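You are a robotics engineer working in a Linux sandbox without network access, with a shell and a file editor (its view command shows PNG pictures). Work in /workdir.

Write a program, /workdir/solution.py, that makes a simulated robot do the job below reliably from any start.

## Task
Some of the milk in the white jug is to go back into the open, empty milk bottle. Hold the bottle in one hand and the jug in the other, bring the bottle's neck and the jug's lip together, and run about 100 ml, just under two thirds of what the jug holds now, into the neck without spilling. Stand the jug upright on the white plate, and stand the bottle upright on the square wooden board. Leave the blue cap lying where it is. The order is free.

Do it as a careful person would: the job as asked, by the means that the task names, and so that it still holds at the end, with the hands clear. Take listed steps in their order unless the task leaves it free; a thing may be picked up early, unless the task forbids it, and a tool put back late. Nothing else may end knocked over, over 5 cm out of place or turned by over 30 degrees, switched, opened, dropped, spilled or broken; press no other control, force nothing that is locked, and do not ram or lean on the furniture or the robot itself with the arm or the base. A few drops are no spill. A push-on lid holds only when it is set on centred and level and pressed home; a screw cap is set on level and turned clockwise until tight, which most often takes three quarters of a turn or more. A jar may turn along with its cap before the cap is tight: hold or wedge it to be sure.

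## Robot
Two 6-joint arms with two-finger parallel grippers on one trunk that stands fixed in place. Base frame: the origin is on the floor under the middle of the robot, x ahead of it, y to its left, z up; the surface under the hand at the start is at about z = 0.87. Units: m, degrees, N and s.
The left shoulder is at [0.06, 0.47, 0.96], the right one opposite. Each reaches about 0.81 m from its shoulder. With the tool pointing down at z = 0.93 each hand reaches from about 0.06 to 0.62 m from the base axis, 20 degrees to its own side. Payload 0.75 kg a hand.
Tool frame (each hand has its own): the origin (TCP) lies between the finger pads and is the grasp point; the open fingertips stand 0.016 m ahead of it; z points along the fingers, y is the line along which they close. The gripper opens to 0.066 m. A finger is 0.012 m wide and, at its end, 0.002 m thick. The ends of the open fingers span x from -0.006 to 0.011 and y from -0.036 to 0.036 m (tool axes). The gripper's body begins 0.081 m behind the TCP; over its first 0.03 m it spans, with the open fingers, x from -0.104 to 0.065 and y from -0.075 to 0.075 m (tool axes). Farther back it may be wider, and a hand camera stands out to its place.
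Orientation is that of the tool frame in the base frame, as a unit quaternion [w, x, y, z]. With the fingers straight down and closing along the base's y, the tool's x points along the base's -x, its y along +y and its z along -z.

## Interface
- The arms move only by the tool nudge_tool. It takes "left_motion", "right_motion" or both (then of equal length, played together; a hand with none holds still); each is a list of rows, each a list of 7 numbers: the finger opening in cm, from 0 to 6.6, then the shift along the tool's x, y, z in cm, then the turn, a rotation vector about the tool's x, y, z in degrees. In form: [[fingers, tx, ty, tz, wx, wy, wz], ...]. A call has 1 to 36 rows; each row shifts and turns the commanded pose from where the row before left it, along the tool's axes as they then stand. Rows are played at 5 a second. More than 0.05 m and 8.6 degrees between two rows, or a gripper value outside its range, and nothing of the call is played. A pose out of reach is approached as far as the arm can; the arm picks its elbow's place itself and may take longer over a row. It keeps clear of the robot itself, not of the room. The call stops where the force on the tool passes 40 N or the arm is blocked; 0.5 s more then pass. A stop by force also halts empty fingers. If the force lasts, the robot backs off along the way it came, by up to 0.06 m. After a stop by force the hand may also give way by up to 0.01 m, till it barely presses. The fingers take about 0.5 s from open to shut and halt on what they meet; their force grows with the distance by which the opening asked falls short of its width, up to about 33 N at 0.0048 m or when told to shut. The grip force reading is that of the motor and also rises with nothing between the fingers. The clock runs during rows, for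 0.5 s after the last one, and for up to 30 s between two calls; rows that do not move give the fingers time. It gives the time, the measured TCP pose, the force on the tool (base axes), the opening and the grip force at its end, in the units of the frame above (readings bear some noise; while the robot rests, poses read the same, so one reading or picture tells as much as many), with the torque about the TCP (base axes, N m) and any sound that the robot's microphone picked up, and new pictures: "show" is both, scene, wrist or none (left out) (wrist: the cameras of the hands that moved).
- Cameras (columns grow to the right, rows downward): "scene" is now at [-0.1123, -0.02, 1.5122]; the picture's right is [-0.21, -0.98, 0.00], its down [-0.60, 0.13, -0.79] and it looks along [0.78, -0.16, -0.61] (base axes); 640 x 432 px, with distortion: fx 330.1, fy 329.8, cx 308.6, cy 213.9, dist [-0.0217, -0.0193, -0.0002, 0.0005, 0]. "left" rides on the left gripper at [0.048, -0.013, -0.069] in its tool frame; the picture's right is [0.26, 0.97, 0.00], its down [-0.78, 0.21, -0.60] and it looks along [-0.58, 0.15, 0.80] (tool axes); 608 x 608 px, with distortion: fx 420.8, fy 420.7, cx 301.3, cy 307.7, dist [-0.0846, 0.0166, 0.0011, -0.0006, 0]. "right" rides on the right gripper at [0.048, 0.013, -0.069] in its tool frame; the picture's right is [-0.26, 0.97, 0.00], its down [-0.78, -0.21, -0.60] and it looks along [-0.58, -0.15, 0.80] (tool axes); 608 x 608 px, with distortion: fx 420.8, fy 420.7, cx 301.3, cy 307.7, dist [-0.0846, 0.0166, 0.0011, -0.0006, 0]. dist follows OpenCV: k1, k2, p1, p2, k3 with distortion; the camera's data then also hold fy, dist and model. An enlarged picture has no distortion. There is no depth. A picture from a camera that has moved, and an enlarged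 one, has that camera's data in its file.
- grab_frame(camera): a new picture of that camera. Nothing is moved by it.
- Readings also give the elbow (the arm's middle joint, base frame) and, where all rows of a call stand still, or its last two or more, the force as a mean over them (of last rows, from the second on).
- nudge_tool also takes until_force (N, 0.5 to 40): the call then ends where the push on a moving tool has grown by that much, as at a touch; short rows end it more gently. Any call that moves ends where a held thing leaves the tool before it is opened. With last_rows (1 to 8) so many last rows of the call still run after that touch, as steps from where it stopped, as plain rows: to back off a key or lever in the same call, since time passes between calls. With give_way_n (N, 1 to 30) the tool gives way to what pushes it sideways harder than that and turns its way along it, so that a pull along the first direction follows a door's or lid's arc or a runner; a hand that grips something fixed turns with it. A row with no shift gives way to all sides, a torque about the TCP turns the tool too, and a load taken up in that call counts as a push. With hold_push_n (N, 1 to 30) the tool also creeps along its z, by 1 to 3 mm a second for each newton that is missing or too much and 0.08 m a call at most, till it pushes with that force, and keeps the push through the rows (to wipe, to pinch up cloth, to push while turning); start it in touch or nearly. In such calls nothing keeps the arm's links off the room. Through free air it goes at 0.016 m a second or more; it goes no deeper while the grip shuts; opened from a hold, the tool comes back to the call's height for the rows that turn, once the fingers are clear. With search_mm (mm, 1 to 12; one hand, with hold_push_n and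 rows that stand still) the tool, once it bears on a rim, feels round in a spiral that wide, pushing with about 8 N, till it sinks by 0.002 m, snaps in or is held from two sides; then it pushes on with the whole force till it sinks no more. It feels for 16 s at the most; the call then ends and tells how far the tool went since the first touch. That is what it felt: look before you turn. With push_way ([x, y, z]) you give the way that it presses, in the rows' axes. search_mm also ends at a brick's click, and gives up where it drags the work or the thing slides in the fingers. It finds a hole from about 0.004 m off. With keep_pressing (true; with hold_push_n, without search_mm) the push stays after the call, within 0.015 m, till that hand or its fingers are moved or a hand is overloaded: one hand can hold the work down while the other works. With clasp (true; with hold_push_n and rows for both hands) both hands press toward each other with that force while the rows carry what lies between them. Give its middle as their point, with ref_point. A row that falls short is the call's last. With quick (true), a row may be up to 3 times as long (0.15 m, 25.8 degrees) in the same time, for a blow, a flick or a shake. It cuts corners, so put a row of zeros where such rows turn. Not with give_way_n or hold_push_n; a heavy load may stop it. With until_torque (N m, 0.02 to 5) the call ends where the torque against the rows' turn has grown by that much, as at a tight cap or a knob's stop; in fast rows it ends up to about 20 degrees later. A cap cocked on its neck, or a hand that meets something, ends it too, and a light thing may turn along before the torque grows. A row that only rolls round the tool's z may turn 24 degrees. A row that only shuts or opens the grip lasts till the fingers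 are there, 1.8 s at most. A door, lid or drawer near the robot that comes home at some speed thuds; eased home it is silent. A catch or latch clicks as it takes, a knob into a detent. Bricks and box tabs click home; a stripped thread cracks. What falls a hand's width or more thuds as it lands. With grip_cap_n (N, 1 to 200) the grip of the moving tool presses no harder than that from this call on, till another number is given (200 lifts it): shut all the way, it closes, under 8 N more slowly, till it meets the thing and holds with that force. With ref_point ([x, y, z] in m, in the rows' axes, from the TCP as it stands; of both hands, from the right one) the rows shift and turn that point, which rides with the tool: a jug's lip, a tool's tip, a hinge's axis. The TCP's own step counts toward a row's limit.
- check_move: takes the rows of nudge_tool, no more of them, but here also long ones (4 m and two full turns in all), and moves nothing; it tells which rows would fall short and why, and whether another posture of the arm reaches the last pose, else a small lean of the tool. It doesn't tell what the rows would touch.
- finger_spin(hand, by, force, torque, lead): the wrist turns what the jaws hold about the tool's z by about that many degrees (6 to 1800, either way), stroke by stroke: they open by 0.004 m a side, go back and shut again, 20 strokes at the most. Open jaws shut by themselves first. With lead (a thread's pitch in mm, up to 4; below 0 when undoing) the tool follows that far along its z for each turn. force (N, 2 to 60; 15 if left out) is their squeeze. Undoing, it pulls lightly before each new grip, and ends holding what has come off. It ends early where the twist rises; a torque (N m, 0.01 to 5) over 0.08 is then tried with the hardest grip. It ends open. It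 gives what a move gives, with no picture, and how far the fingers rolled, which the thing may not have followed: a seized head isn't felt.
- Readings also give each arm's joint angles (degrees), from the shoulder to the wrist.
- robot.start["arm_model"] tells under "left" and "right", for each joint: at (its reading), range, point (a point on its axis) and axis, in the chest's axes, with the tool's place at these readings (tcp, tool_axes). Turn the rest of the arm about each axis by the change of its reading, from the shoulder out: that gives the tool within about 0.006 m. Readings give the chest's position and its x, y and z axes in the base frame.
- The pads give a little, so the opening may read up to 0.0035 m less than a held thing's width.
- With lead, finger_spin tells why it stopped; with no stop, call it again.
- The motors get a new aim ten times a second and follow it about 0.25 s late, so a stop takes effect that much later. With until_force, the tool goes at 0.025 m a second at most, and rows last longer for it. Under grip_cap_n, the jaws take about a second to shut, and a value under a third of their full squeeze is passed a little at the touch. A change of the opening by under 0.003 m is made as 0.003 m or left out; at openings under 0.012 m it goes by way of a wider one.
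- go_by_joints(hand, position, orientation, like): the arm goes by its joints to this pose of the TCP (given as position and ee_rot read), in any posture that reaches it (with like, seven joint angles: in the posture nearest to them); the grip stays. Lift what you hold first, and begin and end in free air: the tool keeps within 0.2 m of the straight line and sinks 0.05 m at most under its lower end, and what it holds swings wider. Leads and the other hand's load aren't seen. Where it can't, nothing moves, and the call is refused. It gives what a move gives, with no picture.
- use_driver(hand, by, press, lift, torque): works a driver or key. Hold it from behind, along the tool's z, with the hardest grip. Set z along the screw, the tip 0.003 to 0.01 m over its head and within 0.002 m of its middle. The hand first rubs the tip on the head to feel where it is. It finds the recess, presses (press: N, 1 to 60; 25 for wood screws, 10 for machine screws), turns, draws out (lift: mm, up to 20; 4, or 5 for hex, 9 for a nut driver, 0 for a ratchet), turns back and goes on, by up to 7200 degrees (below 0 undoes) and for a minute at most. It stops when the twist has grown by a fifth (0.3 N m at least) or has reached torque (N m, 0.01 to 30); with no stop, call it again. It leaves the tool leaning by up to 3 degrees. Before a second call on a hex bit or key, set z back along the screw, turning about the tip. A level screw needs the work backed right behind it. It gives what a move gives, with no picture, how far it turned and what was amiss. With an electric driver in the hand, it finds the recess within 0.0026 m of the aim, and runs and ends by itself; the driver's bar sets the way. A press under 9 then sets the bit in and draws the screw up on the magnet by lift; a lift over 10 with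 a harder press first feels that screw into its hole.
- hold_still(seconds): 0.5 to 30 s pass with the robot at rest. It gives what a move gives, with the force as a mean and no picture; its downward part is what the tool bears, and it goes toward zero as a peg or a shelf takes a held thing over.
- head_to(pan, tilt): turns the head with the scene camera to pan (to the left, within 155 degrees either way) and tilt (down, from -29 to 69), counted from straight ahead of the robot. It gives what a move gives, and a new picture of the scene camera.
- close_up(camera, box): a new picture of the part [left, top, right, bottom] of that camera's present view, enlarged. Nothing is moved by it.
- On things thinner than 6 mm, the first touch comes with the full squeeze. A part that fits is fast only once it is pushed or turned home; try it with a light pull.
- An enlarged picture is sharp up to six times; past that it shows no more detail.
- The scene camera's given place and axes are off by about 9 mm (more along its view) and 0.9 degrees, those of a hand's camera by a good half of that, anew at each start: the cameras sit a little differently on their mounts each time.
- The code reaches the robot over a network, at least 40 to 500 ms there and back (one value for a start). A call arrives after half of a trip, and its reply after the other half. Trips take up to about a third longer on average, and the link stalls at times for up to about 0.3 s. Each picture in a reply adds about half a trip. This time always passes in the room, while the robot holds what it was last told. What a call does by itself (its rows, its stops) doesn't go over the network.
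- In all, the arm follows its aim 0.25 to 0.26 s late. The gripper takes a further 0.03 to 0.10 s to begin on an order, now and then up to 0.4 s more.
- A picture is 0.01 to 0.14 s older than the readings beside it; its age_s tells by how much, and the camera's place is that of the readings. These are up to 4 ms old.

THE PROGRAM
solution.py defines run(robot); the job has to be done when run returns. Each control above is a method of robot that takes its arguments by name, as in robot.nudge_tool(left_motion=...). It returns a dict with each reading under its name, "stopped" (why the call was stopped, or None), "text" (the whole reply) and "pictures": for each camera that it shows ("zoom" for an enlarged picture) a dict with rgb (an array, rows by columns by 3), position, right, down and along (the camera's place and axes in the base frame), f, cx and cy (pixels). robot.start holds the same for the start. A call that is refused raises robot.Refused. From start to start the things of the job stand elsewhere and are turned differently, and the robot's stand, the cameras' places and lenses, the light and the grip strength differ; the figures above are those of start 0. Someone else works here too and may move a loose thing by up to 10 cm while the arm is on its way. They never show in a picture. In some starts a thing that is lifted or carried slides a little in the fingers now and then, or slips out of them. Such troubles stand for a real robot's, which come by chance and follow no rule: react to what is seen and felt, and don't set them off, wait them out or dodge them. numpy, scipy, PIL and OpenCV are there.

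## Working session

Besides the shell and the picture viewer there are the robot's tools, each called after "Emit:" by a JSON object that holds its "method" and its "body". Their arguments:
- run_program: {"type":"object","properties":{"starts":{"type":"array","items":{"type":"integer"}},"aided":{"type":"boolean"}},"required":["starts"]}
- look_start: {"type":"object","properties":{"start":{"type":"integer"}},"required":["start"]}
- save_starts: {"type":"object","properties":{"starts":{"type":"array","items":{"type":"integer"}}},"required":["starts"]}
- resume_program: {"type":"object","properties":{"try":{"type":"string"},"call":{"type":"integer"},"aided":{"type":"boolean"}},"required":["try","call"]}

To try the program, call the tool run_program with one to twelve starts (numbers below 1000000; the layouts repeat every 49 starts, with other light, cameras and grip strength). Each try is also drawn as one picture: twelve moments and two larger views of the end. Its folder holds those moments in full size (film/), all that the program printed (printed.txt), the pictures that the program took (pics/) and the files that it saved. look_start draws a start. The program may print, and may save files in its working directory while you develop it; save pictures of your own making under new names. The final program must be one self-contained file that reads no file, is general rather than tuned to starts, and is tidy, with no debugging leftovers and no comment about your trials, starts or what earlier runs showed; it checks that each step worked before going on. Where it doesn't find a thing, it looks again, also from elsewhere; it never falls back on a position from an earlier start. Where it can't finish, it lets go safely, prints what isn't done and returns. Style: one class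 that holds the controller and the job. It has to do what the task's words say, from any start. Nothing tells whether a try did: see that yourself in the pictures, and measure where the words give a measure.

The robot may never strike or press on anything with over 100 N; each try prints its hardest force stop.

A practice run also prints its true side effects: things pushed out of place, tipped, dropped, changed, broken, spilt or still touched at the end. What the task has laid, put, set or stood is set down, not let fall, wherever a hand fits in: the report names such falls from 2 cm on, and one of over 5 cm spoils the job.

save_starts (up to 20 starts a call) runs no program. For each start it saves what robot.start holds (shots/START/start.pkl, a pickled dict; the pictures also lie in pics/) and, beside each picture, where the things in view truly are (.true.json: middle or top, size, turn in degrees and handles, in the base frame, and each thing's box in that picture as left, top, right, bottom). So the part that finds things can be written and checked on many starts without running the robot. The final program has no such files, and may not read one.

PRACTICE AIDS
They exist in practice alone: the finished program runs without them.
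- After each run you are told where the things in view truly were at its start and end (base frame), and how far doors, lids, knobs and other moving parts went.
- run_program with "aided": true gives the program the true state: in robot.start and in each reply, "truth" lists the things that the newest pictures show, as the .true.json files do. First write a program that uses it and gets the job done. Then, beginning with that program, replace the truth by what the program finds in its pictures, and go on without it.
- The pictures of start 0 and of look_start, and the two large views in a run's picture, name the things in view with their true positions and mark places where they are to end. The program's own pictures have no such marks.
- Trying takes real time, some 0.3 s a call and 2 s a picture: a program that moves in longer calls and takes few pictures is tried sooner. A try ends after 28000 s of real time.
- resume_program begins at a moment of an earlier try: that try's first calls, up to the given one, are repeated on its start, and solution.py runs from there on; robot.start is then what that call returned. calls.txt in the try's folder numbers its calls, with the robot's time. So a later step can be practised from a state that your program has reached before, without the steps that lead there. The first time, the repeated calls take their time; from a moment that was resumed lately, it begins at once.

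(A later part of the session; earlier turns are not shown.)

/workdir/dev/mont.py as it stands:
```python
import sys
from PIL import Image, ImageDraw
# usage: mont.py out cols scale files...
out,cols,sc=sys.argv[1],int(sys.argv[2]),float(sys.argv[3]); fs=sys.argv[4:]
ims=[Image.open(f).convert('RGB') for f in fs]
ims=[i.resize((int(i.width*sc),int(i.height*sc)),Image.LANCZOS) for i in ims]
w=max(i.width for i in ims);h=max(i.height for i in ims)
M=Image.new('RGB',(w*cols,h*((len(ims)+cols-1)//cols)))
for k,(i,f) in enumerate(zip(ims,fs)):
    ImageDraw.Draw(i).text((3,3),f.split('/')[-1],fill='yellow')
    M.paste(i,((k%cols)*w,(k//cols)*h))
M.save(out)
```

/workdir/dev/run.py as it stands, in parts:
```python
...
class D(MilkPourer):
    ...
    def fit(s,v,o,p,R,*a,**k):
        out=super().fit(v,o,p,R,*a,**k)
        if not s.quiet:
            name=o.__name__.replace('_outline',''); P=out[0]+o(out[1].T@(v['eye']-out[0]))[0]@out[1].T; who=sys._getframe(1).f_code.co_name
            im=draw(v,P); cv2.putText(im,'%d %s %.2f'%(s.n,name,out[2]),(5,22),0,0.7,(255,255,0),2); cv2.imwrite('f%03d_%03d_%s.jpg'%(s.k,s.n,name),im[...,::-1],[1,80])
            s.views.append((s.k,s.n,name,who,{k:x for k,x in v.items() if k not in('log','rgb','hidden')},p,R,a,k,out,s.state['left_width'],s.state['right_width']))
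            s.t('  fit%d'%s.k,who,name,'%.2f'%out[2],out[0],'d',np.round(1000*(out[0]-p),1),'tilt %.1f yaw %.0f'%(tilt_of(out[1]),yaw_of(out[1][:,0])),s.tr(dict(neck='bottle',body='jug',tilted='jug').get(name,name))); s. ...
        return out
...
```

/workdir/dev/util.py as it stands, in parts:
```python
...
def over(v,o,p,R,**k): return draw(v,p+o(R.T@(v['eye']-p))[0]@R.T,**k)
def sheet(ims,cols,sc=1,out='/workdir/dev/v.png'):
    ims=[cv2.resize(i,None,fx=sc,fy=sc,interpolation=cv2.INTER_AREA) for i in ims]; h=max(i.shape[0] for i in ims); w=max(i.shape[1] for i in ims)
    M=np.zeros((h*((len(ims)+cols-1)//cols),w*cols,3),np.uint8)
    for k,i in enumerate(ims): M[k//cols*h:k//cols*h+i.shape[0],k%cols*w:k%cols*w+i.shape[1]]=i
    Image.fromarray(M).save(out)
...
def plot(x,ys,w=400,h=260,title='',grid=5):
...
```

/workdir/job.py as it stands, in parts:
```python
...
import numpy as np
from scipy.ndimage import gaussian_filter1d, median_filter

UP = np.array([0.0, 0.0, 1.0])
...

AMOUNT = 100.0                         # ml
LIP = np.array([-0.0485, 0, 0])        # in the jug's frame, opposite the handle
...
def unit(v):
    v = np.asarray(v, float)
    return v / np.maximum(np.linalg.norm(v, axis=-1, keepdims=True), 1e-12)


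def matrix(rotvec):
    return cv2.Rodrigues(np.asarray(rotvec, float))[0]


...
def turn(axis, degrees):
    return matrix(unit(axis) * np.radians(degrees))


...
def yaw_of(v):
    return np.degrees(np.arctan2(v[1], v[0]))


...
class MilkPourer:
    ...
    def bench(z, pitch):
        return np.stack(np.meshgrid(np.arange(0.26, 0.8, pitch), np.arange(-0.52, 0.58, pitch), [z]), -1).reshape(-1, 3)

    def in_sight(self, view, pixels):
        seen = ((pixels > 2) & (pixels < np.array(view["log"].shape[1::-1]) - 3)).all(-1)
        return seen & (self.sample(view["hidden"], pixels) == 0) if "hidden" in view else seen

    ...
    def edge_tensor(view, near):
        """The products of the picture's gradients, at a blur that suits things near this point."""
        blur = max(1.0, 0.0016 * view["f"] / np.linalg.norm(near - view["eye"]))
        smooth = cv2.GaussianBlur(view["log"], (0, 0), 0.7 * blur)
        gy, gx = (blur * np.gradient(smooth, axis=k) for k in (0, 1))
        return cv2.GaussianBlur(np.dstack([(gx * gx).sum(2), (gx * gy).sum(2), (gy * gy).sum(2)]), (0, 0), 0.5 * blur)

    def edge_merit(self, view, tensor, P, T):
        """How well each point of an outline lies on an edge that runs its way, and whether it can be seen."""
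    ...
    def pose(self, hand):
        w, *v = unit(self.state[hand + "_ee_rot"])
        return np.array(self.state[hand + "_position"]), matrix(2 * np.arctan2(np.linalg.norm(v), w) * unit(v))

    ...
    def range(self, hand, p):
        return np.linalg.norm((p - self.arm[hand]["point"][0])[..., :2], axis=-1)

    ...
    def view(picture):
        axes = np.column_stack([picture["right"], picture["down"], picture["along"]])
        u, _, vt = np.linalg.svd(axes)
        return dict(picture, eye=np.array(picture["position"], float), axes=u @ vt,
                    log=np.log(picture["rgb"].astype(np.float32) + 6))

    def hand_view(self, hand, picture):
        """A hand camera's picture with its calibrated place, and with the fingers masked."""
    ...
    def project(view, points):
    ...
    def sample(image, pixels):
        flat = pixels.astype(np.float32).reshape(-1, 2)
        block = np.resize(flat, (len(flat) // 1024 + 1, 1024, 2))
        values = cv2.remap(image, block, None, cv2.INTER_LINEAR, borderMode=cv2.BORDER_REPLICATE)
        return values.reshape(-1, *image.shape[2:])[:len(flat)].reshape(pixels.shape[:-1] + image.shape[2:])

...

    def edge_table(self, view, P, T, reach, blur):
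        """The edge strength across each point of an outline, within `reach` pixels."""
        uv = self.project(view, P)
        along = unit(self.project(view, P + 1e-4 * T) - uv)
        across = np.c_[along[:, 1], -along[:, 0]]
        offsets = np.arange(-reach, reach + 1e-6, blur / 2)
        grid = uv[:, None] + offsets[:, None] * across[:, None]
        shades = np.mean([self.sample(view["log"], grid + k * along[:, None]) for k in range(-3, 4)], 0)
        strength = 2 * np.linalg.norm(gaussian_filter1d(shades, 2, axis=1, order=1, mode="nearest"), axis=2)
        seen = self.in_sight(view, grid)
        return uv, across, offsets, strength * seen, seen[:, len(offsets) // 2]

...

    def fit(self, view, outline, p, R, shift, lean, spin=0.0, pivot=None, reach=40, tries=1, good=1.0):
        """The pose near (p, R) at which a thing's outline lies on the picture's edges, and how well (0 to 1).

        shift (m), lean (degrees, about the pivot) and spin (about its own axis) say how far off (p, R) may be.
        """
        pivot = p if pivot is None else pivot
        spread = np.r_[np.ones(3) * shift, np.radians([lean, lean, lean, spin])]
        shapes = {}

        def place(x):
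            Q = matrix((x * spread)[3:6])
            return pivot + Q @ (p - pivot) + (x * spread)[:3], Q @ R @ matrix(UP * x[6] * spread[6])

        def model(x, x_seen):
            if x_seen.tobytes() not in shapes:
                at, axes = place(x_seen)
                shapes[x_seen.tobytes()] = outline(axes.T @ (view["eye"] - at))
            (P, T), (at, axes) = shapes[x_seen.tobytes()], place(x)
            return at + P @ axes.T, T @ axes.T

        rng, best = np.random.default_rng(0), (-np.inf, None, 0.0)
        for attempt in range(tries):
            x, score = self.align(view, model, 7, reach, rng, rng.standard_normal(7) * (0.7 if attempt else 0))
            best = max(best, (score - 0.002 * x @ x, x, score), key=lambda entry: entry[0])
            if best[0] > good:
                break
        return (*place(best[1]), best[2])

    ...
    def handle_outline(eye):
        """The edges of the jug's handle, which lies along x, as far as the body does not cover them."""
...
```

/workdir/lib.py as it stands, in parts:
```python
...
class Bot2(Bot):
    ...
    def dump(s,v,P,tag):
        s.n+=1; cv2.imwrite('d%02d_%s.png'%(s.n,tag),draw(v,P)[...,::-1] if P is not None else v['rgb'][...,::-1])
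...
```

Emit:
{"method": "run_program", "body": {"starts": [0], "aided": true}}

```text
start 0: the program ran to its end; ended at 106 s after 91 calls; force stops 0; side effects: none; picture: runs/022_start0/film.png
truly, at the start (base frame, m): milk bottle middle [0.485, -0.002, 0.991], turned 132.0 degrees; plastic water jug middle [0.352, -0.271, 0.935], turned 56.0 degrees; side plate middle [0.58, -0.233, 0.88], turned 93.0 degrees; veneered panel middle [0.473, 0.248, 0.879], turned -70.0 degrees; dish cloth middle [0.382, -0.468, 0.871], its own corners [[0.476, -0.567, 0.871], [0.482, -0.379, 0.871], [0.294, -0.372, 0.871], [0.288, -0.56, 0.871]], 100% lying open; sandwich press switch middle [0.529, 0.49, 0.898], turned to -7.0 degrees (shut -7.0, open 7.0); packet of digestives middle [0.569, -0.48, 0.903], turned -100.0 degrees; sandwich press plate middle [0.643, 0.6, 0.963], turned to -0.0 degrees (shut 0.0, open 100.0)
truly, at the end (base frame, m): milk bottle middle [0.485, -0.002, 0.991], turned 132.0 degrees; plastic water jug middle [0.358, -0.284, 0.935], turned -12.0 degrees; side plate middle [0.58, -0.233, 0.88], turned 93.0 degrees; veneered panel middle [0.473, 0.248, 0.879], turned -70.0 degrees; dish cloth middle [0.382, -0.468, 0.871], its own corners [[0.476, -0.567, 0.871], [0.482, -0.379, 0.871], [0.294, -0.372, 0.871], [0.288, -0.56, 0.871]], 100% lying open; sandwich press switch middle [0.529, 0.49, 0.898], turned to -7.0 degrees (shut -7.0, open 7.0); packet of digestives middle [0.569, -0.48, 0.903], turned -100.0 degrees; sandwich press plate middle [0.643, 0.6, 0.963], turned to -0.0 degrees (shut 0.0, open 100.0)
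truly, parts that move: sandwich press switch turns from -7 (shut) to 7 (open) degrees: -7 at the start, -7 to -7 on the way, -7 at the end; sandwich press plate turns from 0 (shut) to 100 (open) degrees: -0 at the start, -0 to -0 on the way, -0 at the end; radio volume knob turns from 0 (shut) to 270 (open) degrees: 0 at the start, 0 to 0 on the way, 0 at the end; radio tuning knob turns from 0 (shut) to 270 (open) degrees: 0 at the start, 0 to 0 on the way, 0 at the end
Trouble: the jug is not where it is expected
Trouble: the jug is not where it is expected
Trouble: the jug is not where it is expected
Trouble: the jug is not where it is expected
Trouble: the jug is not where it is expected
Trouble: the jug is not where it is expected
Trouble: the jug is not where it is expected
Trouble: the jug is not where it is expected
Trouble: the jug is not where it is expected
Not done: pour the milk; stand the bottle on the board; stand the jug on the plate
```

```bash
cd /workdir; head -42 runs/022_start0/trace.txt | cut -c1-170; python dev/mont.py dev/v.png 4 0.62 $(ls runs/022_start0/f0*.jpg | head -16 | tail -12)
```

```text
  0   0.0 recover
  0   0.0 withdraw left
  0   0.0 withdraw right
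  0   0.0 pour
  0   0.0 take_jug
  0   0.0 find jug
  2   1.8   fit0 find body 0.61 [ 0.35   -0.2814  0.9958] d [ 2.  -1.4 -4.2] tilt 0.2 yaw 149 T [0.352, -0.271, 0.935] 56.0 0
  2   1.8   fit1 sight_jug body 0.61 [ 0.35   -0.2814  0.9958] d [ 0. -0. -0.] tilt 0.2 yaw -31 T [0.352, -0.271, 0.935] 56.0 0
  2   1.8   fit2 sight_jug jug 0.62 [ 0.35   -0.2814  0.9958] d [-0.  0.  0.] tilt 0.2 yaw 56 T [0.352, -0.271, 0.935] 56.0 0
  2   1.8 turn_jug
  2   1.8 find bottle
  4   1.8   fit3 find neck 0.71 [0.4828 0.0068 1.1095] d [-1.2 -1.2 -0.5] tilt 0.1 yaw -180 T [0.485, -0.002, 0.991] 132.0 0
  5   5.7     mv r 11 [0.3565, -0.3004, 1.0853] [30 -3 89  0 95 -4] w 0.0659 F [-9.2, -5.1, -3.6]
  6   5.7   fit4 sight_jug body 0.20 [ 0.3488 -0.2752  0.9889] d [  5.8   3.2 -11.1] tilt 5.1 yaw 56 T [0.352, -0.271, 0.935] 56.0 0
  6   5.7   EXC turn_jug the jug is not where it is expected
  6   5.7   EXC take_jug the jug is not where it is expected
  6   5.7   EXC pour the jug is not where it is expected
  6   5.7 recover
  6   5.7 withdraw left
  6   5.7 withdraw right
  7   7.9     mv r 5 [0.3577, -0.2985, 1.139] [ 30   0  75   0 106  -4] w 0.0659 F [-11.8, -6.3, -11.6]
  8  10.7     mv r 11 [0.2992, -0.4681, 1.1625] [  0 -20  90   1 109   0] w 0.0659 F [11.2, 1.4, 7.8]
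  8  10.7 pour
  8  10.7 take_jug
  8  10.7 find jug
 10  10.7   fit5 find body 0.62 [ 0.3426 -0.2781  1.0004] d [-1.4  1.9  0.4] tilt 0.0 yaw 149 T [0.352, -0.271, 0.935] 56.0 0
 10  10.7   fit6 sight_jug body 0.62 [ 0.3426 -0.2781  1.0004] d [-0.  0.  0.] tilt 0.0 yaw -31 T [0.352, -0.271, 0.935] 56.0 0
 10  10.7   fit7 sight_jug jug 0.62 [ 0.3426 -0.2781  1.0004] d [-0.  0.  0.] tilt 0.0 yaw 56 T [0.352, -0.271, 0.935] 56.0 0
 10  10.7 turn_jug
 10  10.7 find bottle
 12  10.7   fit8 find neck 0.70 [0.4829 0.0068 1.1094] d [-1.1 -1.2 -0.6] tilt 0.1 yaw -180 T [0.485, -0.002, 0.991] 132.0 0
 13  14.7     mv r 11 [0.3569, -0.2979, 1.0863] [30 -2 88 -1 95 -4] w 0.0659 F [-10.4, -7.0, -5.5]
 14  14.7   fit9 sight_jug body 0.19 [ 0.3491 -0.2746  0.9909] d [ 6.5  3.5 -9.5] tilt 4.5 yaw 56 T [0.352, -0.271, 0.935] 56.0 0
 14  14.7   EXC turn_jug the jug is not where it is expected
 14  14.7   EXC take_jug the jug is not where it is expected
 14  14.7   EXC pour the jug is not where it is expected
 14  14.7 recover
 14  14.7 withdraw left
 14  14.7 withdraw right
 15  16.8     mv r 5 [0.3572, -0.2972, 1.1389] [ 30   0  75  -1 106  -4] w 0.0659 F [-10.4, -7.6, -10.9]
 16  19.6     mv r 11 [0.2981, -0.4686, 1.1631] [  0 -20  91   1 109   0] w 0.0659 F [11.0, 1.0, 7.4]
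 16  19.6 pour
```

View /workdir/dev/v.png

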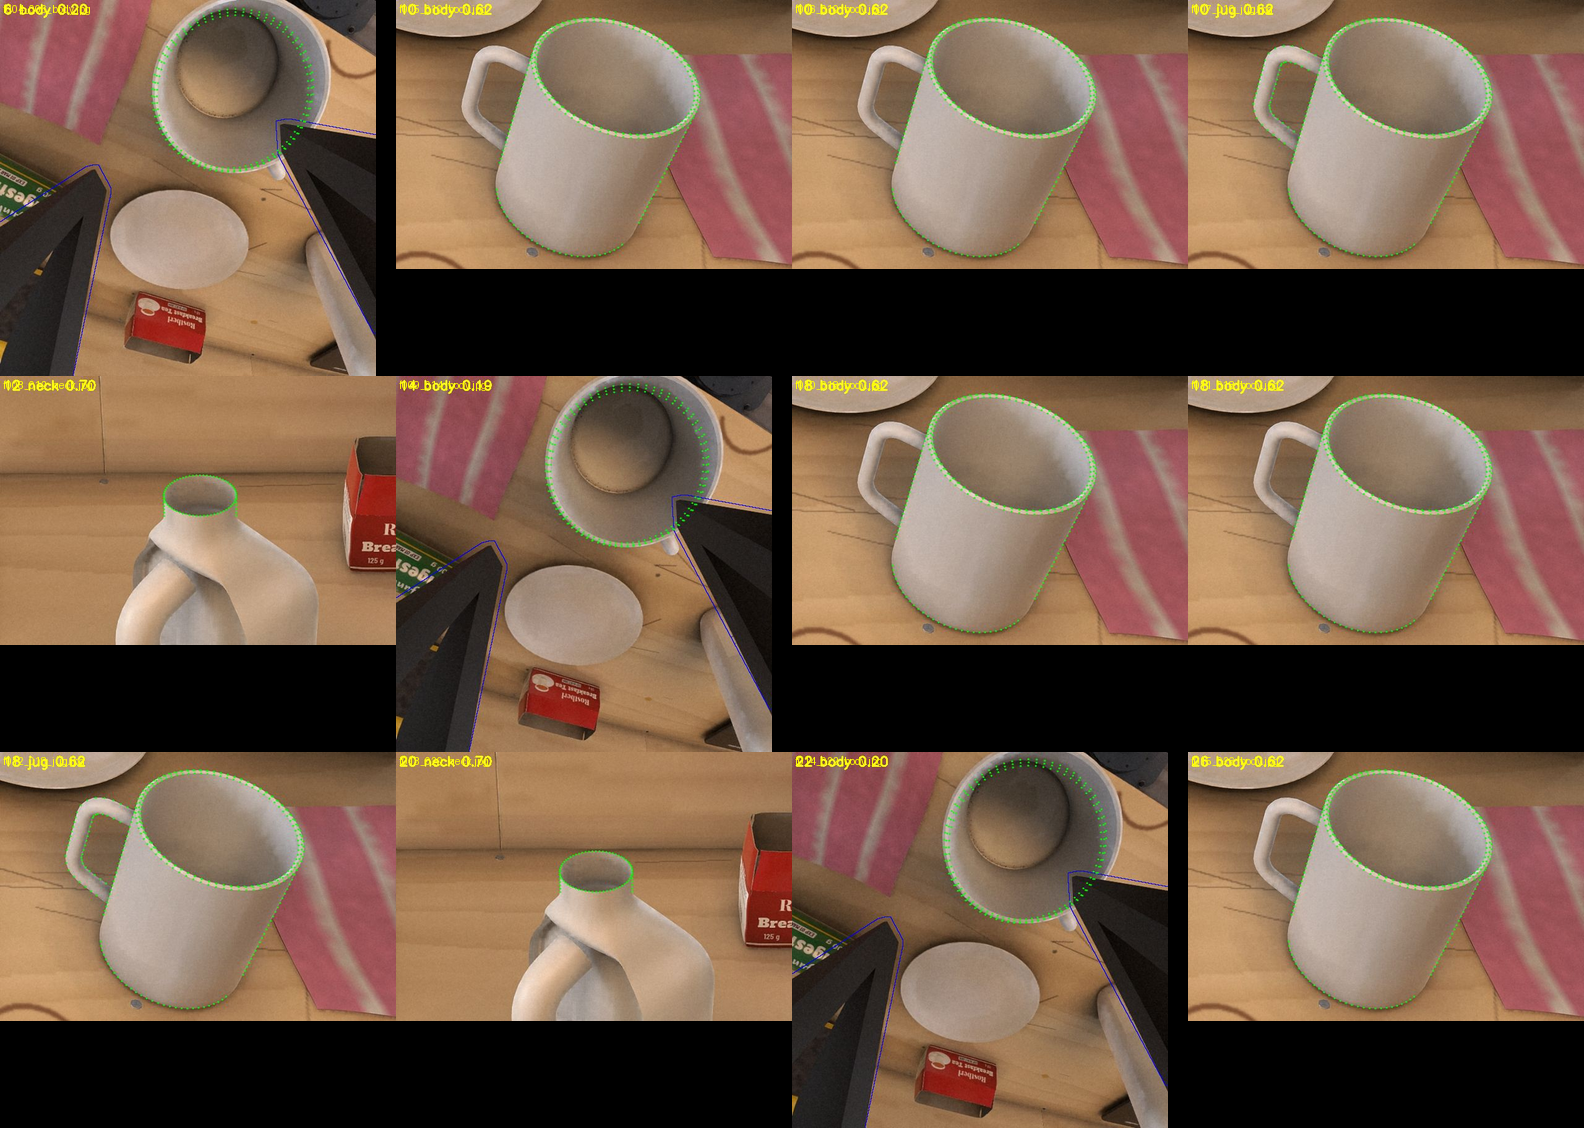

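```bash
cd /workdir; ls runs/022_start0/pics | head -12 | tr '\n' ' '; head -8 runs/022_start0/calls.txt | cut -c1-120; grep -n "fit.*sight" runs/022_start0/trace.txt | grep -v "0\.6[0-9] \[" | cut -c1-130 | head -20; du -sh runs; df -h /workdir | tail -1
```

```text
000_left.json 000_left.png 000_right.json 000_right.png 000_scene.json 000_scene.png 001_scene.json 001_scene.png 002_zoom.json 002_zoom.png 003_scene.json 003_scene.png 1 1.8 s head_to
2 2.1 s close_up
3 2.5 s grab_frame
4 2.8 s close_up
5 5.7 s nudge_tool
6 5.8 s grab_frame
7 7.9 s nudge_tool
8 10.7 s nudge_tool
14:  6   5.7   fit4 sight_jug body 0.20 [ 0.3488 -0.2752  0.9889] d [  5.8   3.2 -11.1] tilt 5.1 yaw 56 T [0.352, -0.271, 0.935] 5
33: 14  14.7   fit9 sight_jug body 0.19 [ 0.3491 -0.2746  0.9909] d [ 6.5  3.5 -9.5] tilt 4.5 yaw 56 T [0.352, -0.271, 0.935] 56.0
52: 22  23.6   fit14 sight_jug body 0.20 [ 0.3496 -0.2739  0.9887] d [  7.    4.2 -11.6] tilt 4.0 yaw 56 T [0.352, -0.271, 0.935] 
71: 30  32.6   fit19 sight_jug body 0.20 [ 0.3488 -0.2738  0.9898] d [  6.2   4.3 -10.5] tilt 2.7 yaw 56 T [0.352, -0.271, 0.935] 
90: 38  41.5   fit24 sight_jug body 0.20 [ 0.3492 -0.2742  0.9895] d [  6.5   3.9 -10.9] tilt 2.8 yaw 56 T [0.352, -0.271, 0.935] 
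109: 46  50.3   fit29 sight_jug body 0.20 [ 0.3481 -0.2749  0.9904] d [  5.5   3.2 -10. ] tilt 5.1 yaw 56 T [0.352, -0.271, 0.935]
128: 54  59.2   fit34 sight_jug body 0.20 [ 0.3495 -0.2749  0.9905] d [ 6.8  3.2 -9.8] tilt 3.7 yaw 56 T [0.352, -0.271, 0.935] 56
147: 62  68.0   fit39 sight_jug body 0.19 [ 0.3482 -0.2742  0.9909] d [ 5.6  3.9 -9.5] tilt 3.2 yaw 56 T [0.352, -0.271, 0.935] 56
166: 70  76.8   fit44 sight_jug body 0.55 [ 0.3415 -0.2754  1.0029] d [-1.2  2.7  2.5] tilt 3.0 yaw 56 T [0.352, -0.271, 0.935] 56
167: 70  76.8   fit45 sight_jug jug 0.54 [ 0.3415 -0.2754  1.0029] d [ 0. -0. -0.] tilt 3.1 yaw 51 T [0.352, -0.271, 0.935] 56.0 0
169: 72  78.1   fit46 sight body 0.59 [ 0.3427 -0.2778  1.005 ] d [ 1.2 -2.4  2.1] tilt 3.2 yaw 56 T [0.352, -0.271, 0.935] 56.0 0
185: 85  96.3   fit49 sight_jug jug 0.59 [ 0.3415 -0.2721  1.0005] d [ 0. -0. -0.] tilt 0.0 yaw 8 T [0.358, -0.284, 0.935] -12.0 0
190: 89 100.5   fit51 sight_jug body 0.21 [ 0.3469 -0.2677  0.9903] d [  5.4   4.4 -10.2] tilt 4.2 yaw 8 T [0.358, -0.284, 0.935] 
688M	runs
/dev/vda        252G  2.4G   79G   3% /
```

```bash
cd /workdir; cat > dev/bench.py <<'E'
"offline benchmark of job.fit on recorded views"
import sys; sys.path.insert(0,'/workdir'); sys.path.insert(0,'/workdir/dev')
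import pickle,glob,os,time,numpy as np,cv2
from PIL import Image
from util import draw,sheet,over
from job import *
np.set_printoptions(precision=4,suppress=True,linewidth=200)
c=MilkPourer.__new__(MilkPourer)
def picture(run,n):
    for m in range(n,-1,-1):
        f=glob.glob('%s/pics/%03d_*.png'%(run,m))
        if f: return np.array(Image.open(f[0]).convert('RGB')),f[0].split('_')[-1][:-4]
def load(run,pick=lambda e:True):
    "yields dict per recorded fit"
    run='/workdir/runs/'+run if '/' not in run else run
    for k,n,name,who,v,p,R,a,kw,out,*w in pickle.load(open(run+'/views.pkl','rb')):
        e=dict(run=run.split('/')[-1],k=k,n=n,name=name,who=who,p=p,R=R,a=a,kw=kw,out=out)
        if not pick(e): continue
        rgb,cam=picture(run,n); v=dict(v,rgb=rgb,log=np.log(rgb.astype(np.float32)+6))
        if 'mask' in v: v['hidden']=cv2.imdecode(v['mask'],0)
        e.update(v=v,cam=cam,o=getattr(c,name+'_outline')); yield e
def old(run):
    run='/workdir/runs/'+run; log=pickle.load(open(run+'/log.pkl','rb')); S=pickle.load(open('/workdir/dev/state.pkl','rb'))
    for n,name,v,P,p,R,a,kw,out in pickle.load(open(run+'/fits.pkl','rb')):
        cam,pic=list(log[n]['pictures'].items())[0]; v=dict(v,rgb=pic['rgb'],log=np.log(pic['rgb'].astype(np.float32)+6))
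        if cam!='zoom':
            c.state=[r for r in log[:n+1] if 'left_position' in r][-1]; hp,hR=c.pose(cam); c.mount={cam:(hR.T@(v['eye']-hp),hR.T@v['axes'])}; v=c.hand_view(cam,pic)
        yield dict(run=run.split('/')[-1],k=n,n=n,name=name,who='',p=p,R=R,a=a,kw=kw,out=out,v=v,cam=cam,o=getattr(c,name+'_outline'))
if __name__=='__main__':
    B=[e for e in old('016_start32') if e['out'][2]>0.44 and e['n'] not in (34,32)]+[e for e in old('020_start32') if e['n'] in (6,14,26)]
    for e in load('022_start0',lambda e:e['k'] in (44,46,3)): B.append(e)
    for e in B:
        v=e['v']; d=np.linalg.norm(e['out'][0]-v['eye']); z=e['cam']=='zoom'
        e['sig']=(0.008,2,2,50) if z else (0.01,3,2,100) if d>0.15 else (0.005,2,1.5,70)
    pickle.dump(B if 0 else [{k:x for k,x in e.items() if k!='o'} for e in B],open('/workdir/dev/bench.pkl','wb')); print(len(B))
E
cat > dev/bench2.py <<'E'
from bench import *
B=pickle.load(open('/workdir/dev/bench.pkl','rb')); rng=np.random.default_rng(1); tot=[]; t0=time.time(); tries=int(sys.argv[1])
for e in B:
    o=getattr(c,e['name']+'_outline'); p,R,s=e['out']; sh,le,sp,re=e['sig']; v=e['v']; ok=[]; bad=[0]; z=e['cam']=='zoom'; pivot=p if z else v['eye']+0.5*(p-v['eye'])
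    for _ in range(12):
        Q=matrix(np.radians(le)*rng.standard_normal(3)); p0=pivot+Q@(p-pivot)+sh*rng.standard_normal(3); R0=Q@R@turn(UP,sp*rng.standard_normal())
        p1,R1,s1=c.fit(v,o,p0,R0,sh,le,sp,pivot,re,tries,s-0.05); good=np.linalg.norm(p1-p)<(0.012 if z and e['name']=='neck' else 0.004) and s1>s-0.08; ok.append(good)
        if not good: bad.append(s1)
    print('%s:%d %s %s %.2f ok %d bad %.2f |'%(e['run'][:3],e['n'],e['cam'][0],e['name'],s,sum(ok),max(bad)),end=' '); tot+=ok
print('\nTOTAL',np.mean(tot),'t',(time.time()-t0)/len(tot))
E
python - <<'E'
s=open('dev/run.py').read()
s=s.replace("{k:x for k,x in v.items() if k not in('log','rgb','hidden')}","dict({k:x for k,x in v.items() if k not in('log','rgb','hidden')},**({'mask':cv2.imencode('.png',v['hidden'])[1]} if 'hidden' in v else {}))")
open('dev/run.py','w').write(s)
E
cd dev; python bench.py; python bench2.py 1
```

```text
14
016:1 z jug 0.60 ok 11 bad 0.28 | 016:2 z neck 0.67 ok 9 bad 0.16 | 016:7 r jug 0.64 ok 9 bad 0.35 | 016:9 r jug 0.45 ok 7 bad 0.21 | 016:13 r jug 0.48 ok 5 bad 0.36 | 016:17 l neck 0.70 ok 12 bad 0.00 | 016:19 l neck 0.69 ok 12 bad 0.00 | 016:22 l neck 0.75 ok 3 bad 0.28 | 016:26 z jug 0.64 ok 12 bad 0.00 | 016:29 l neck 0.69 ok 3 bad 0.27 | 016:37 z jug 0.64 ok 9 bad 0.55 | 022:4 z neck 0.71 ok 11 bad 0.32 | 022:70 r body 0.55 ok 0 bad 0.24 | 022:72 r body 0.59 ok 0 bad 0.24 | 
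TOTAL 0.6130952380952381 t 0.04220646619796753
```

```bash
cd /workdir; python - <<'E'
s=open('job.py').read()
i=s.index("    def edge_table("); j=s.index("    def fit(")
new='''    def edge_table(self, view, P, T, reach):
        """The edges that cross each point of an outline within `reach` pixels: where they lie and what they are worth."""
        uv = self.project(view, P)
        along = unit(self.project(view, P + 1e-4 * T) - uv)
        across = np.c_[along[:, 1], -along[:, 0]]
        offsets = np.arange(-reach, reach + 1e-6, 0.5)
        grid = uv[:, None] + offsets[:, None] * across[:, None]
        shades = np.mean([self.sample(view["log"], grid + k * along[:, None]) for k in range(-3, 4)], 0)
        strength = 2 * np.linalg.norm(gaussian_filter1d(shades, 2, axis=1, order=1, mode="nearest"), axis=2)
        seen = self.in_sight(view, grid)
        before, middle, after = strength[:, :-2], strength[:, 1:-1], strength[:, 2:]
        places = offsets[1:-1] + 0.25 * (before - after) / np.minimum(before - 2 * middle + after, -1e-9)
        worth = ((middle >= before) & (middle > after) & seen[:, 1:-1]) * (middle / (middle + 0.03)) ** 2
        return uv, across, places, worth, seen[:, len(offsets) // 2]

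    def align(self, view, model, reach, rng, x):
        """Move the parameters x, each of unit spread, till model(x, x_seen) lies on the picture's edges."""
        count = len(x)
        while True:
            x0, blur = x, max(1.0, reach / BL)
            P, T = model(x0, x0)
            uv, across, places, worth, seen = self.edge_table(view, P, T, reach)
            if seen.sum() < 20:
                return x, 0.0
            J = 1e3 * np.column_stack([((self.project(view, model(x0 + 1e-3 * e, x0)[0]) - uv) * across).sum(1)
                                       for e in np.eye(count)])
            rows, step = np.arange(len(P)), np.zeros(count)
            if reach > 3:
                spread = np.linalg.inv(np.eye(count) + J[seen].T @ J[seen] / seen.sum() / (reach / 3) ** 2)
                for width in blur * np.geomspace(W0, W1, 7):
                    merit = gaussian_filter1d(maximum_filter1d(worth, int(2 * width) | 1), width, mode="constant")
                    merit[:, [0, -1]] = 0
                    steps = step + rng.standard_normal((1200, count)) @ np.linalg.cholesky(spread).T
                    steps[0] = step
                    cells = np.clip(np.rint((steps @ J.T + reach) * 2 - 1), 0, worth.shape[1] - 1).astype(int)
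                    total = merit[rows, cells].sum(1) - PR * ((steps + x0) ** 2).sum(1)
                    elite = steps[np.argsort(-total)[:30]]
                    step, spread = elite[:6].mean(0), np.cov(elite.T) + 0.1 * spread
            for _ in range(6):
                weights = worth / (1 + ((places - (J @ step)[:, None]) / blur) ** 2) ** 2
                nearest = weights.argmax(1)
                w = weights[rows, nearest]
                pull = J.T @ (w * np.where(w > 0, places[rows, nearest], 0)) / blur ** 2
                step = np.linalg.solve(J.T @ (J * w[:, None]) / blur ** 2 + np.eye(count), pull - x0)
            x = x0 + step
            if reach <= 3:
                return x, w[seen].mean()
            reach = 3 if reach < 9 else round(reach / 2.5)

'''
s=s[:i]+new+s[j:]
s=s.replace("self.align(view, model, 7, reach, rng,","self.align(view, model, round(reach), rng,").replace("import gaussian_filter1d, median_filter","import gaussian_filter1d, maximum_filter1d, median_filter")
s=s.replace("AMOUNT = 100.0","import os; BL,W0,W1,PR=map(float,os.environ.get('PAR','20 2 1 0.3').split())\nAMOUNT = 100.0")
open('job.py','w').write(s)
E
cd dev; python bench2.py 1; for p in "12 1 1 0.3" "20 4 1 0.3" "30 4 1 0.3" "20 2 0.5 0.1"; do PAR="$p" python bench2.py 1 | tail -1; done
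```

```text
016:1 z jug 0.60 ok 12 bad 0.00 | 016:2 z neck 0.67 ok 9 bad 0.15 | 016:7 r jug 0.64 ok 11 bad 0.34 | 016:9 r jug 0.45 ok 11 bad 0.43 | 016:13 r jug 0.48 ok 9 bad 0.41 | 016:17 l neck 0.70 ok 12 bad 0.00 | 016:19 l neck 0.69 ok 12 bad 0.00 | 016:22 l neck 0.75 ok 6 bad 0.27 | 016:26 z jug 0.64 ok 12 bad 0.00 | 016:29 l neck 0.69 ok 9 bad 0.24 | 016:37 z jug 0.64 ok 11 bad 0.54 | 022:4 z neck 0.71 ok 10 bad 0.11 | 022:70 r body 0.55 ok 0 bad 0.50 | 022:72 r body 0.59 ok 0 bad 0.21 | 
TOTAL 0.7380952380952381 t 0.05942694629941668
TOTAL 0.7380952380952381 t 0.05796557664871216
TOTAL 0.7321428571428571 t 0.06017904338382539
TOTAL 0.7440476190476191 t 0.0583757602033161
TOTAL 0.7261904761904762 t 0.05776394406954447
```

```bash
cd /workdir/dev; sed -i "s/    for _ in range(12):/    p,R,s=c.fit(v,o,p,R,0.001,0.5,0.5,None,3)\n    for _ in range(24):/" bench2.py; python bench2.py 1; python bench2.py 4;  for p in "12 2 0.5 0.3" "20 4 1 0.3" "30 2 1 0.3" "20 2 0.5 1"; do PAR="$p" python bench2.py 1 | tail -1; done
```

```text
016:1 z jug 0.60 ok 24 bad 0.00 | 016:2 z neck 0.67 ok 21 bad 0.18 | 016:7 r jug 0.64 ok 21 bad 0.35 | 016:9 r jug 0.45 ok 18 bad 0.44 | 016:13 r jug 0.48 ok 16 bad 0.48 | 016:17 l neck 0.70 ok 24 bad 0.00 | 016:19 l neck 0.69 ok 23 bad 0.15 | 016:22 l neck 0.73 ok 18 bad 0.25 | 016:26 z jug 0.64 ok 23 bad 0.24 | 016:29 l neck 0.69 ok 16 bad 0.36 | 016:37 z jug 0.64 ok 21 bad 0.53 | 022:4 z neck 0.71 ok 21 bad 0.17 | 022:70 r body 0.15 ok 0 bad 0.50 | 022:72 r body 0.16 ok 0 bad 0.23 | 
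TOTAL 0.7321428571428571 t 0.05261424609592983
016:1 z jug 0.60 ok 24 bad 0.00 | 016:2 z neck 0.67 ok 23 bad 0.18 | 016:7 r jug 0.64 ok 23 bad 0.35 | 016:9 r jug 0.45 ok 21 bad 0.44 | 016:13 r jug 0.48 ok 19 bad 0.48 | 016:17 l neck 0.70 ok 24 bad 0.00 | 016:19 l neck 0.69 ok 23 bad 0.17 | 016:22 l neck 0.73 ok 21 bad 0.25 | 016:26 z jug 0.64 ok 23 bad 0.24 | 016:29 l neck 0.69 ok 21 bad 0.34 | 016:37 z jug 0.64 ok 23 bad 0.56 | 022:4 z neck 0.71 ok 21 bad 0.17 | 022:70 r body 0.15 ok 0 bad 0.50 | 022:72 r body 0.16 ok 0 bad 0.23 | 
TOTAL 0.7916666666666666 t 0.0654055696158182
TOTAL 0.7380952380952381 t 0.056218218945321585
TOTAL 0.7291666666666666 t 0.05850587217580704
TOTAL 0.7321428571428571 t 0.05369842265333448
TOTAL 0.7023809523809523 t 0.051271969363802954
```

```bash
cd /workdir/dev; ls ../runs/022_start0/pics/*.png | sed -n 4,12p | xargs -n1 basename | tr '\n' ' '; python - <<'E'
s=open('bench.py').read()
i=s.index("def picture("); j=s.index("def load(")
s=s[:i]+'''def picture(run,n):
    m=sum(l.split()[3] in('grab_frame','close_up','head_to') for l in open(run+'/calls.txt').readlines()[:n] if len(l.split())>3)
    f=glob.glob('%s/pics/%03d_*.png'%(run,m))[0]; return np.array(Image.open(f).convert('RGB')),f.split('_')[-1][:-4]
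'''+s[j:]
open('bench.py','w').write(s)
E
python bench.py; python bench2.py 1; python bench2.py 6;  for p in "12 2 0.5 0.3" "20 4 1 0.3" "30 2 1 0.3" "20 2 0.5 0.05"; do PAR="$p" python bench2.py 1 | tail -1; done
```

```text
001_scene.png 002_zoom.png 003_scene.png 004_zoom.png 006_right.png 010_scene.png 011_zoom.png 012_scene.png 013_zoom.png 016:1 z jug 0.60 ok 24 bad 0.00 | 016:2 z neck 0.67 ok 21 bad 0.18 | 016:7 r jug 0.64 ok 21 bad 0.35 | 016:9 r jug 0.45 ok 18 bad 0.44 | 016:13 r jug 0.48 ok 16 bad 0.48 | 016:17 l neck 0.70 ok 24 bad 0.00 | 016:19 l neck 0.69 ok 23 bad 0.15 | 016:22 l neck 0.73 ok 18 bad 0.25 | 016:26 z jug 0.64 ok 23 bad 0.24 | 016:29 l neck 0.69 ok 16 bad 0.36 | 016:37 z jug 0.64 ok 21 bad 0.53 | 022:4 z neck 0.71 ok 21 bad 0.17 | 022:70 r body 0.15 ok 0 bad 0.50 | 022:72 r body 0.16 ok 0 bad 0.23 | 
TOTAL 0.7321428571428571 t 0.0539039671421051
016:1 z jug 0.60 ok 24 bad 0.00 | 016:2 z neck 0.67 ok 23 bad 0.18 | 016:7 r jug 0.64 ok 24 bad 0.00 | 016:9 r jug 0.45 ok 22 bad 0.44 | 016:13 r jug 0.48 ok 20 bad 0.48 | 016:17 l neck 0.70 ok 24 bad 0.00 | 016:19 l neck 0.69 ok 24 bad 0.00 | 016:22 l neck 0.73 ok 23 bad 0.17 | 016:26 z jug 0.64 ok 24 bad 0.00 | 016:29 l neck 0.69 ok 21 bad 0.34 | 016:37 z jug 0.64 ok 24 bad 0.00 | 022:4 z neck 0.71 ok 23 bad 0.17 | 022:70 r body 0.15 ok 0 bad 0.50 | 022:72 r body 0.16 ok 0 bad 0.23 | 
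TOTAL 0.8214285714285714 t 0.07677400608857472
TOTAL 0.7380952380952381 t 0.05855339197885422
TOTAL 0.7291666666666666 t 0.059080411990483604
TOTAL 0.7321428571428571 t 0.055541977286338806
TOTAL 0.7261904761904762 t 0.06002929097130185Traceback (most recent call last):
  File "/workdir/dev/bench.py", line 30, in <module>
    for e in load('022_start0',lambda e:e['k'] in (44,46,3)): B.append(e)
             ~~~~^^^^^^^^^^^^^^^^^^^^^^^^^^^^^^^^^^^^^^^^^^^
  File "/workdir/dev/bench.py", line 18, in load
    rgb,cam=picture(run,n); v=dict(v,rgb=rgb,log=np.log(rgb.astype(np.float32)+6))
            ~~~~~~~^^^^^^^
  File "/workdir/dev/bench.py", line 11, in picture
    f=glob.glob('%s/pics/%03d_*.png'%(run,m))[0]; return np.array(Image.open(f).convert('RGB')),f.split('_')[-1][:-4]
      ~~~~~~~~~~~~~~~~~~~~~~~~~~~~~~~~~~~~~~~^^^
IndexError: list index out of range
```

```bash
cd /workdir/dev; sed -n 5,12p ../runs/022_start0/calls.txt; sed -i "s|    f=glob.glob('%s/pics/%03d_\*.png'%(run,m))\[0\];|    f=sorted(glob.glob(run+'/pics/*.png'))[2+m];|" bench.py; python bench.py; python bench2.py 1; python bench2.py 6 | tail -1;  for p in "12 2 0.5 0.3" "20 4 1 0.3" "30 2 1 0.3" "20 2 0.5 0.05"; do PAR="$p" python bench2.py 1 | tail -1; done
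```

```text
5 5.7 s nudge_tool
6 5.8 s grab_frame
7 7.9 s nudge_tool
8 10.7 s nudge_tool
9 10.7 s grab_frame
10 11.1 s close_up
11 11.3 s grab_frame
12 11.7 s close_up
14
016:1 z jug 0.60 ok 24 bad 0.00 | 016:2 z neck 0.67 ok 21 bad 0.18 | 016:7 r jug 0.64 ok 21 bad 0.35 | 016:9 r jug 0.45 ok 18 bad 0.44 | 016:13 r jug 0.48 ok 16 bad 0.48 | 016:17 l neck 0.70 ok 24 bad 0.00 | 016:19 l neck 0.69 ok 23 bad 0.15 | 016:22 l neck 0.73 ok 18 bad 0.25 | 016:26 z jug 0.64 ok 23 bad 0.24 | 016:29 l neck 0.69 ok 16 bad 0.36 | 016:37 z jug 0.64 ok 21 bad 0.53 | 022:4 z neck 0.71 ok 21 bad 0.17 | 022:70 r body 0.51 ok 24 bad 0.00 | 022:72 r body 0.50 ok 23 bad 0.33 | 
TOTAL 0.8720238095238095 t 0.053925500029609316
TOTAL 0.9642857142857143 t 0.07431330638272422
TOTAL 0.8690476190476191 t 0.05579659129892077
TOTAL 0.8571428571428571 t 0.055019929295494444
TOTAL 0.8690476190476191 t 0.049940473976589385
TOTAL 0.8601190476190477 t 0.0514902039652779
```

```bash
cd /workdir; python - <<'E'
s=open('job.py').read()
s=s.replace("import os; BL,W0,W1,PR=map(float,os.environ.get('PAR','20 2 1 0.3').split())\n","")
s=s.replace("reach / BL","reach / 20").replace("np.geomspace(W0, W1, 7)","np.geomspace(2, 1, 7)").replace("- PR * (","- 0.3 * (")
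open('job.py','w').write(s)
E
cd dev; cat > t11.py <<'E'
from bench import *
from util import plot,truth,jugpose
ims=[]
def scan(v,p,R):
    yaws=np.arange(-180,180,2); t=c.edge_tensor(v,p); A=[];N=[];B=[]
    for y in yaws:
        Q=R@turn(UP,y); P,T=c.handle_outline(Q.T@(v['eye']-p))
        if len(P): m,s=c.edge_merit(v,t,p+P@Q.T,T@Q.T); A.append(((m-0.35)*s).sum()); N.append(len(P)/4); _,_,pl,w,_=c.edge_table(v,p+P@Q.T,T@Q.T,3); B.append(((w/(1+(pl/1.5)**2)**2).max(1)-0.2).sum())
        else: A.append(0);N.append(0);B.append(0)
    return plot(yaws,[A,N,B],640,432,grid=20)
for e in load('022_start0',lambda e:e['k'] in (2,49)):
    p,R,_=e['out']; R=R@turn(UP,-yaw_of(R[:,0])); ims+=[over(e['v'],c.jug_outline,*e['out'][:2]),scan(e['v'],p,R)]
sheet(ims,2,0.9)
E
python t11.py
```

```text
(no output)
```

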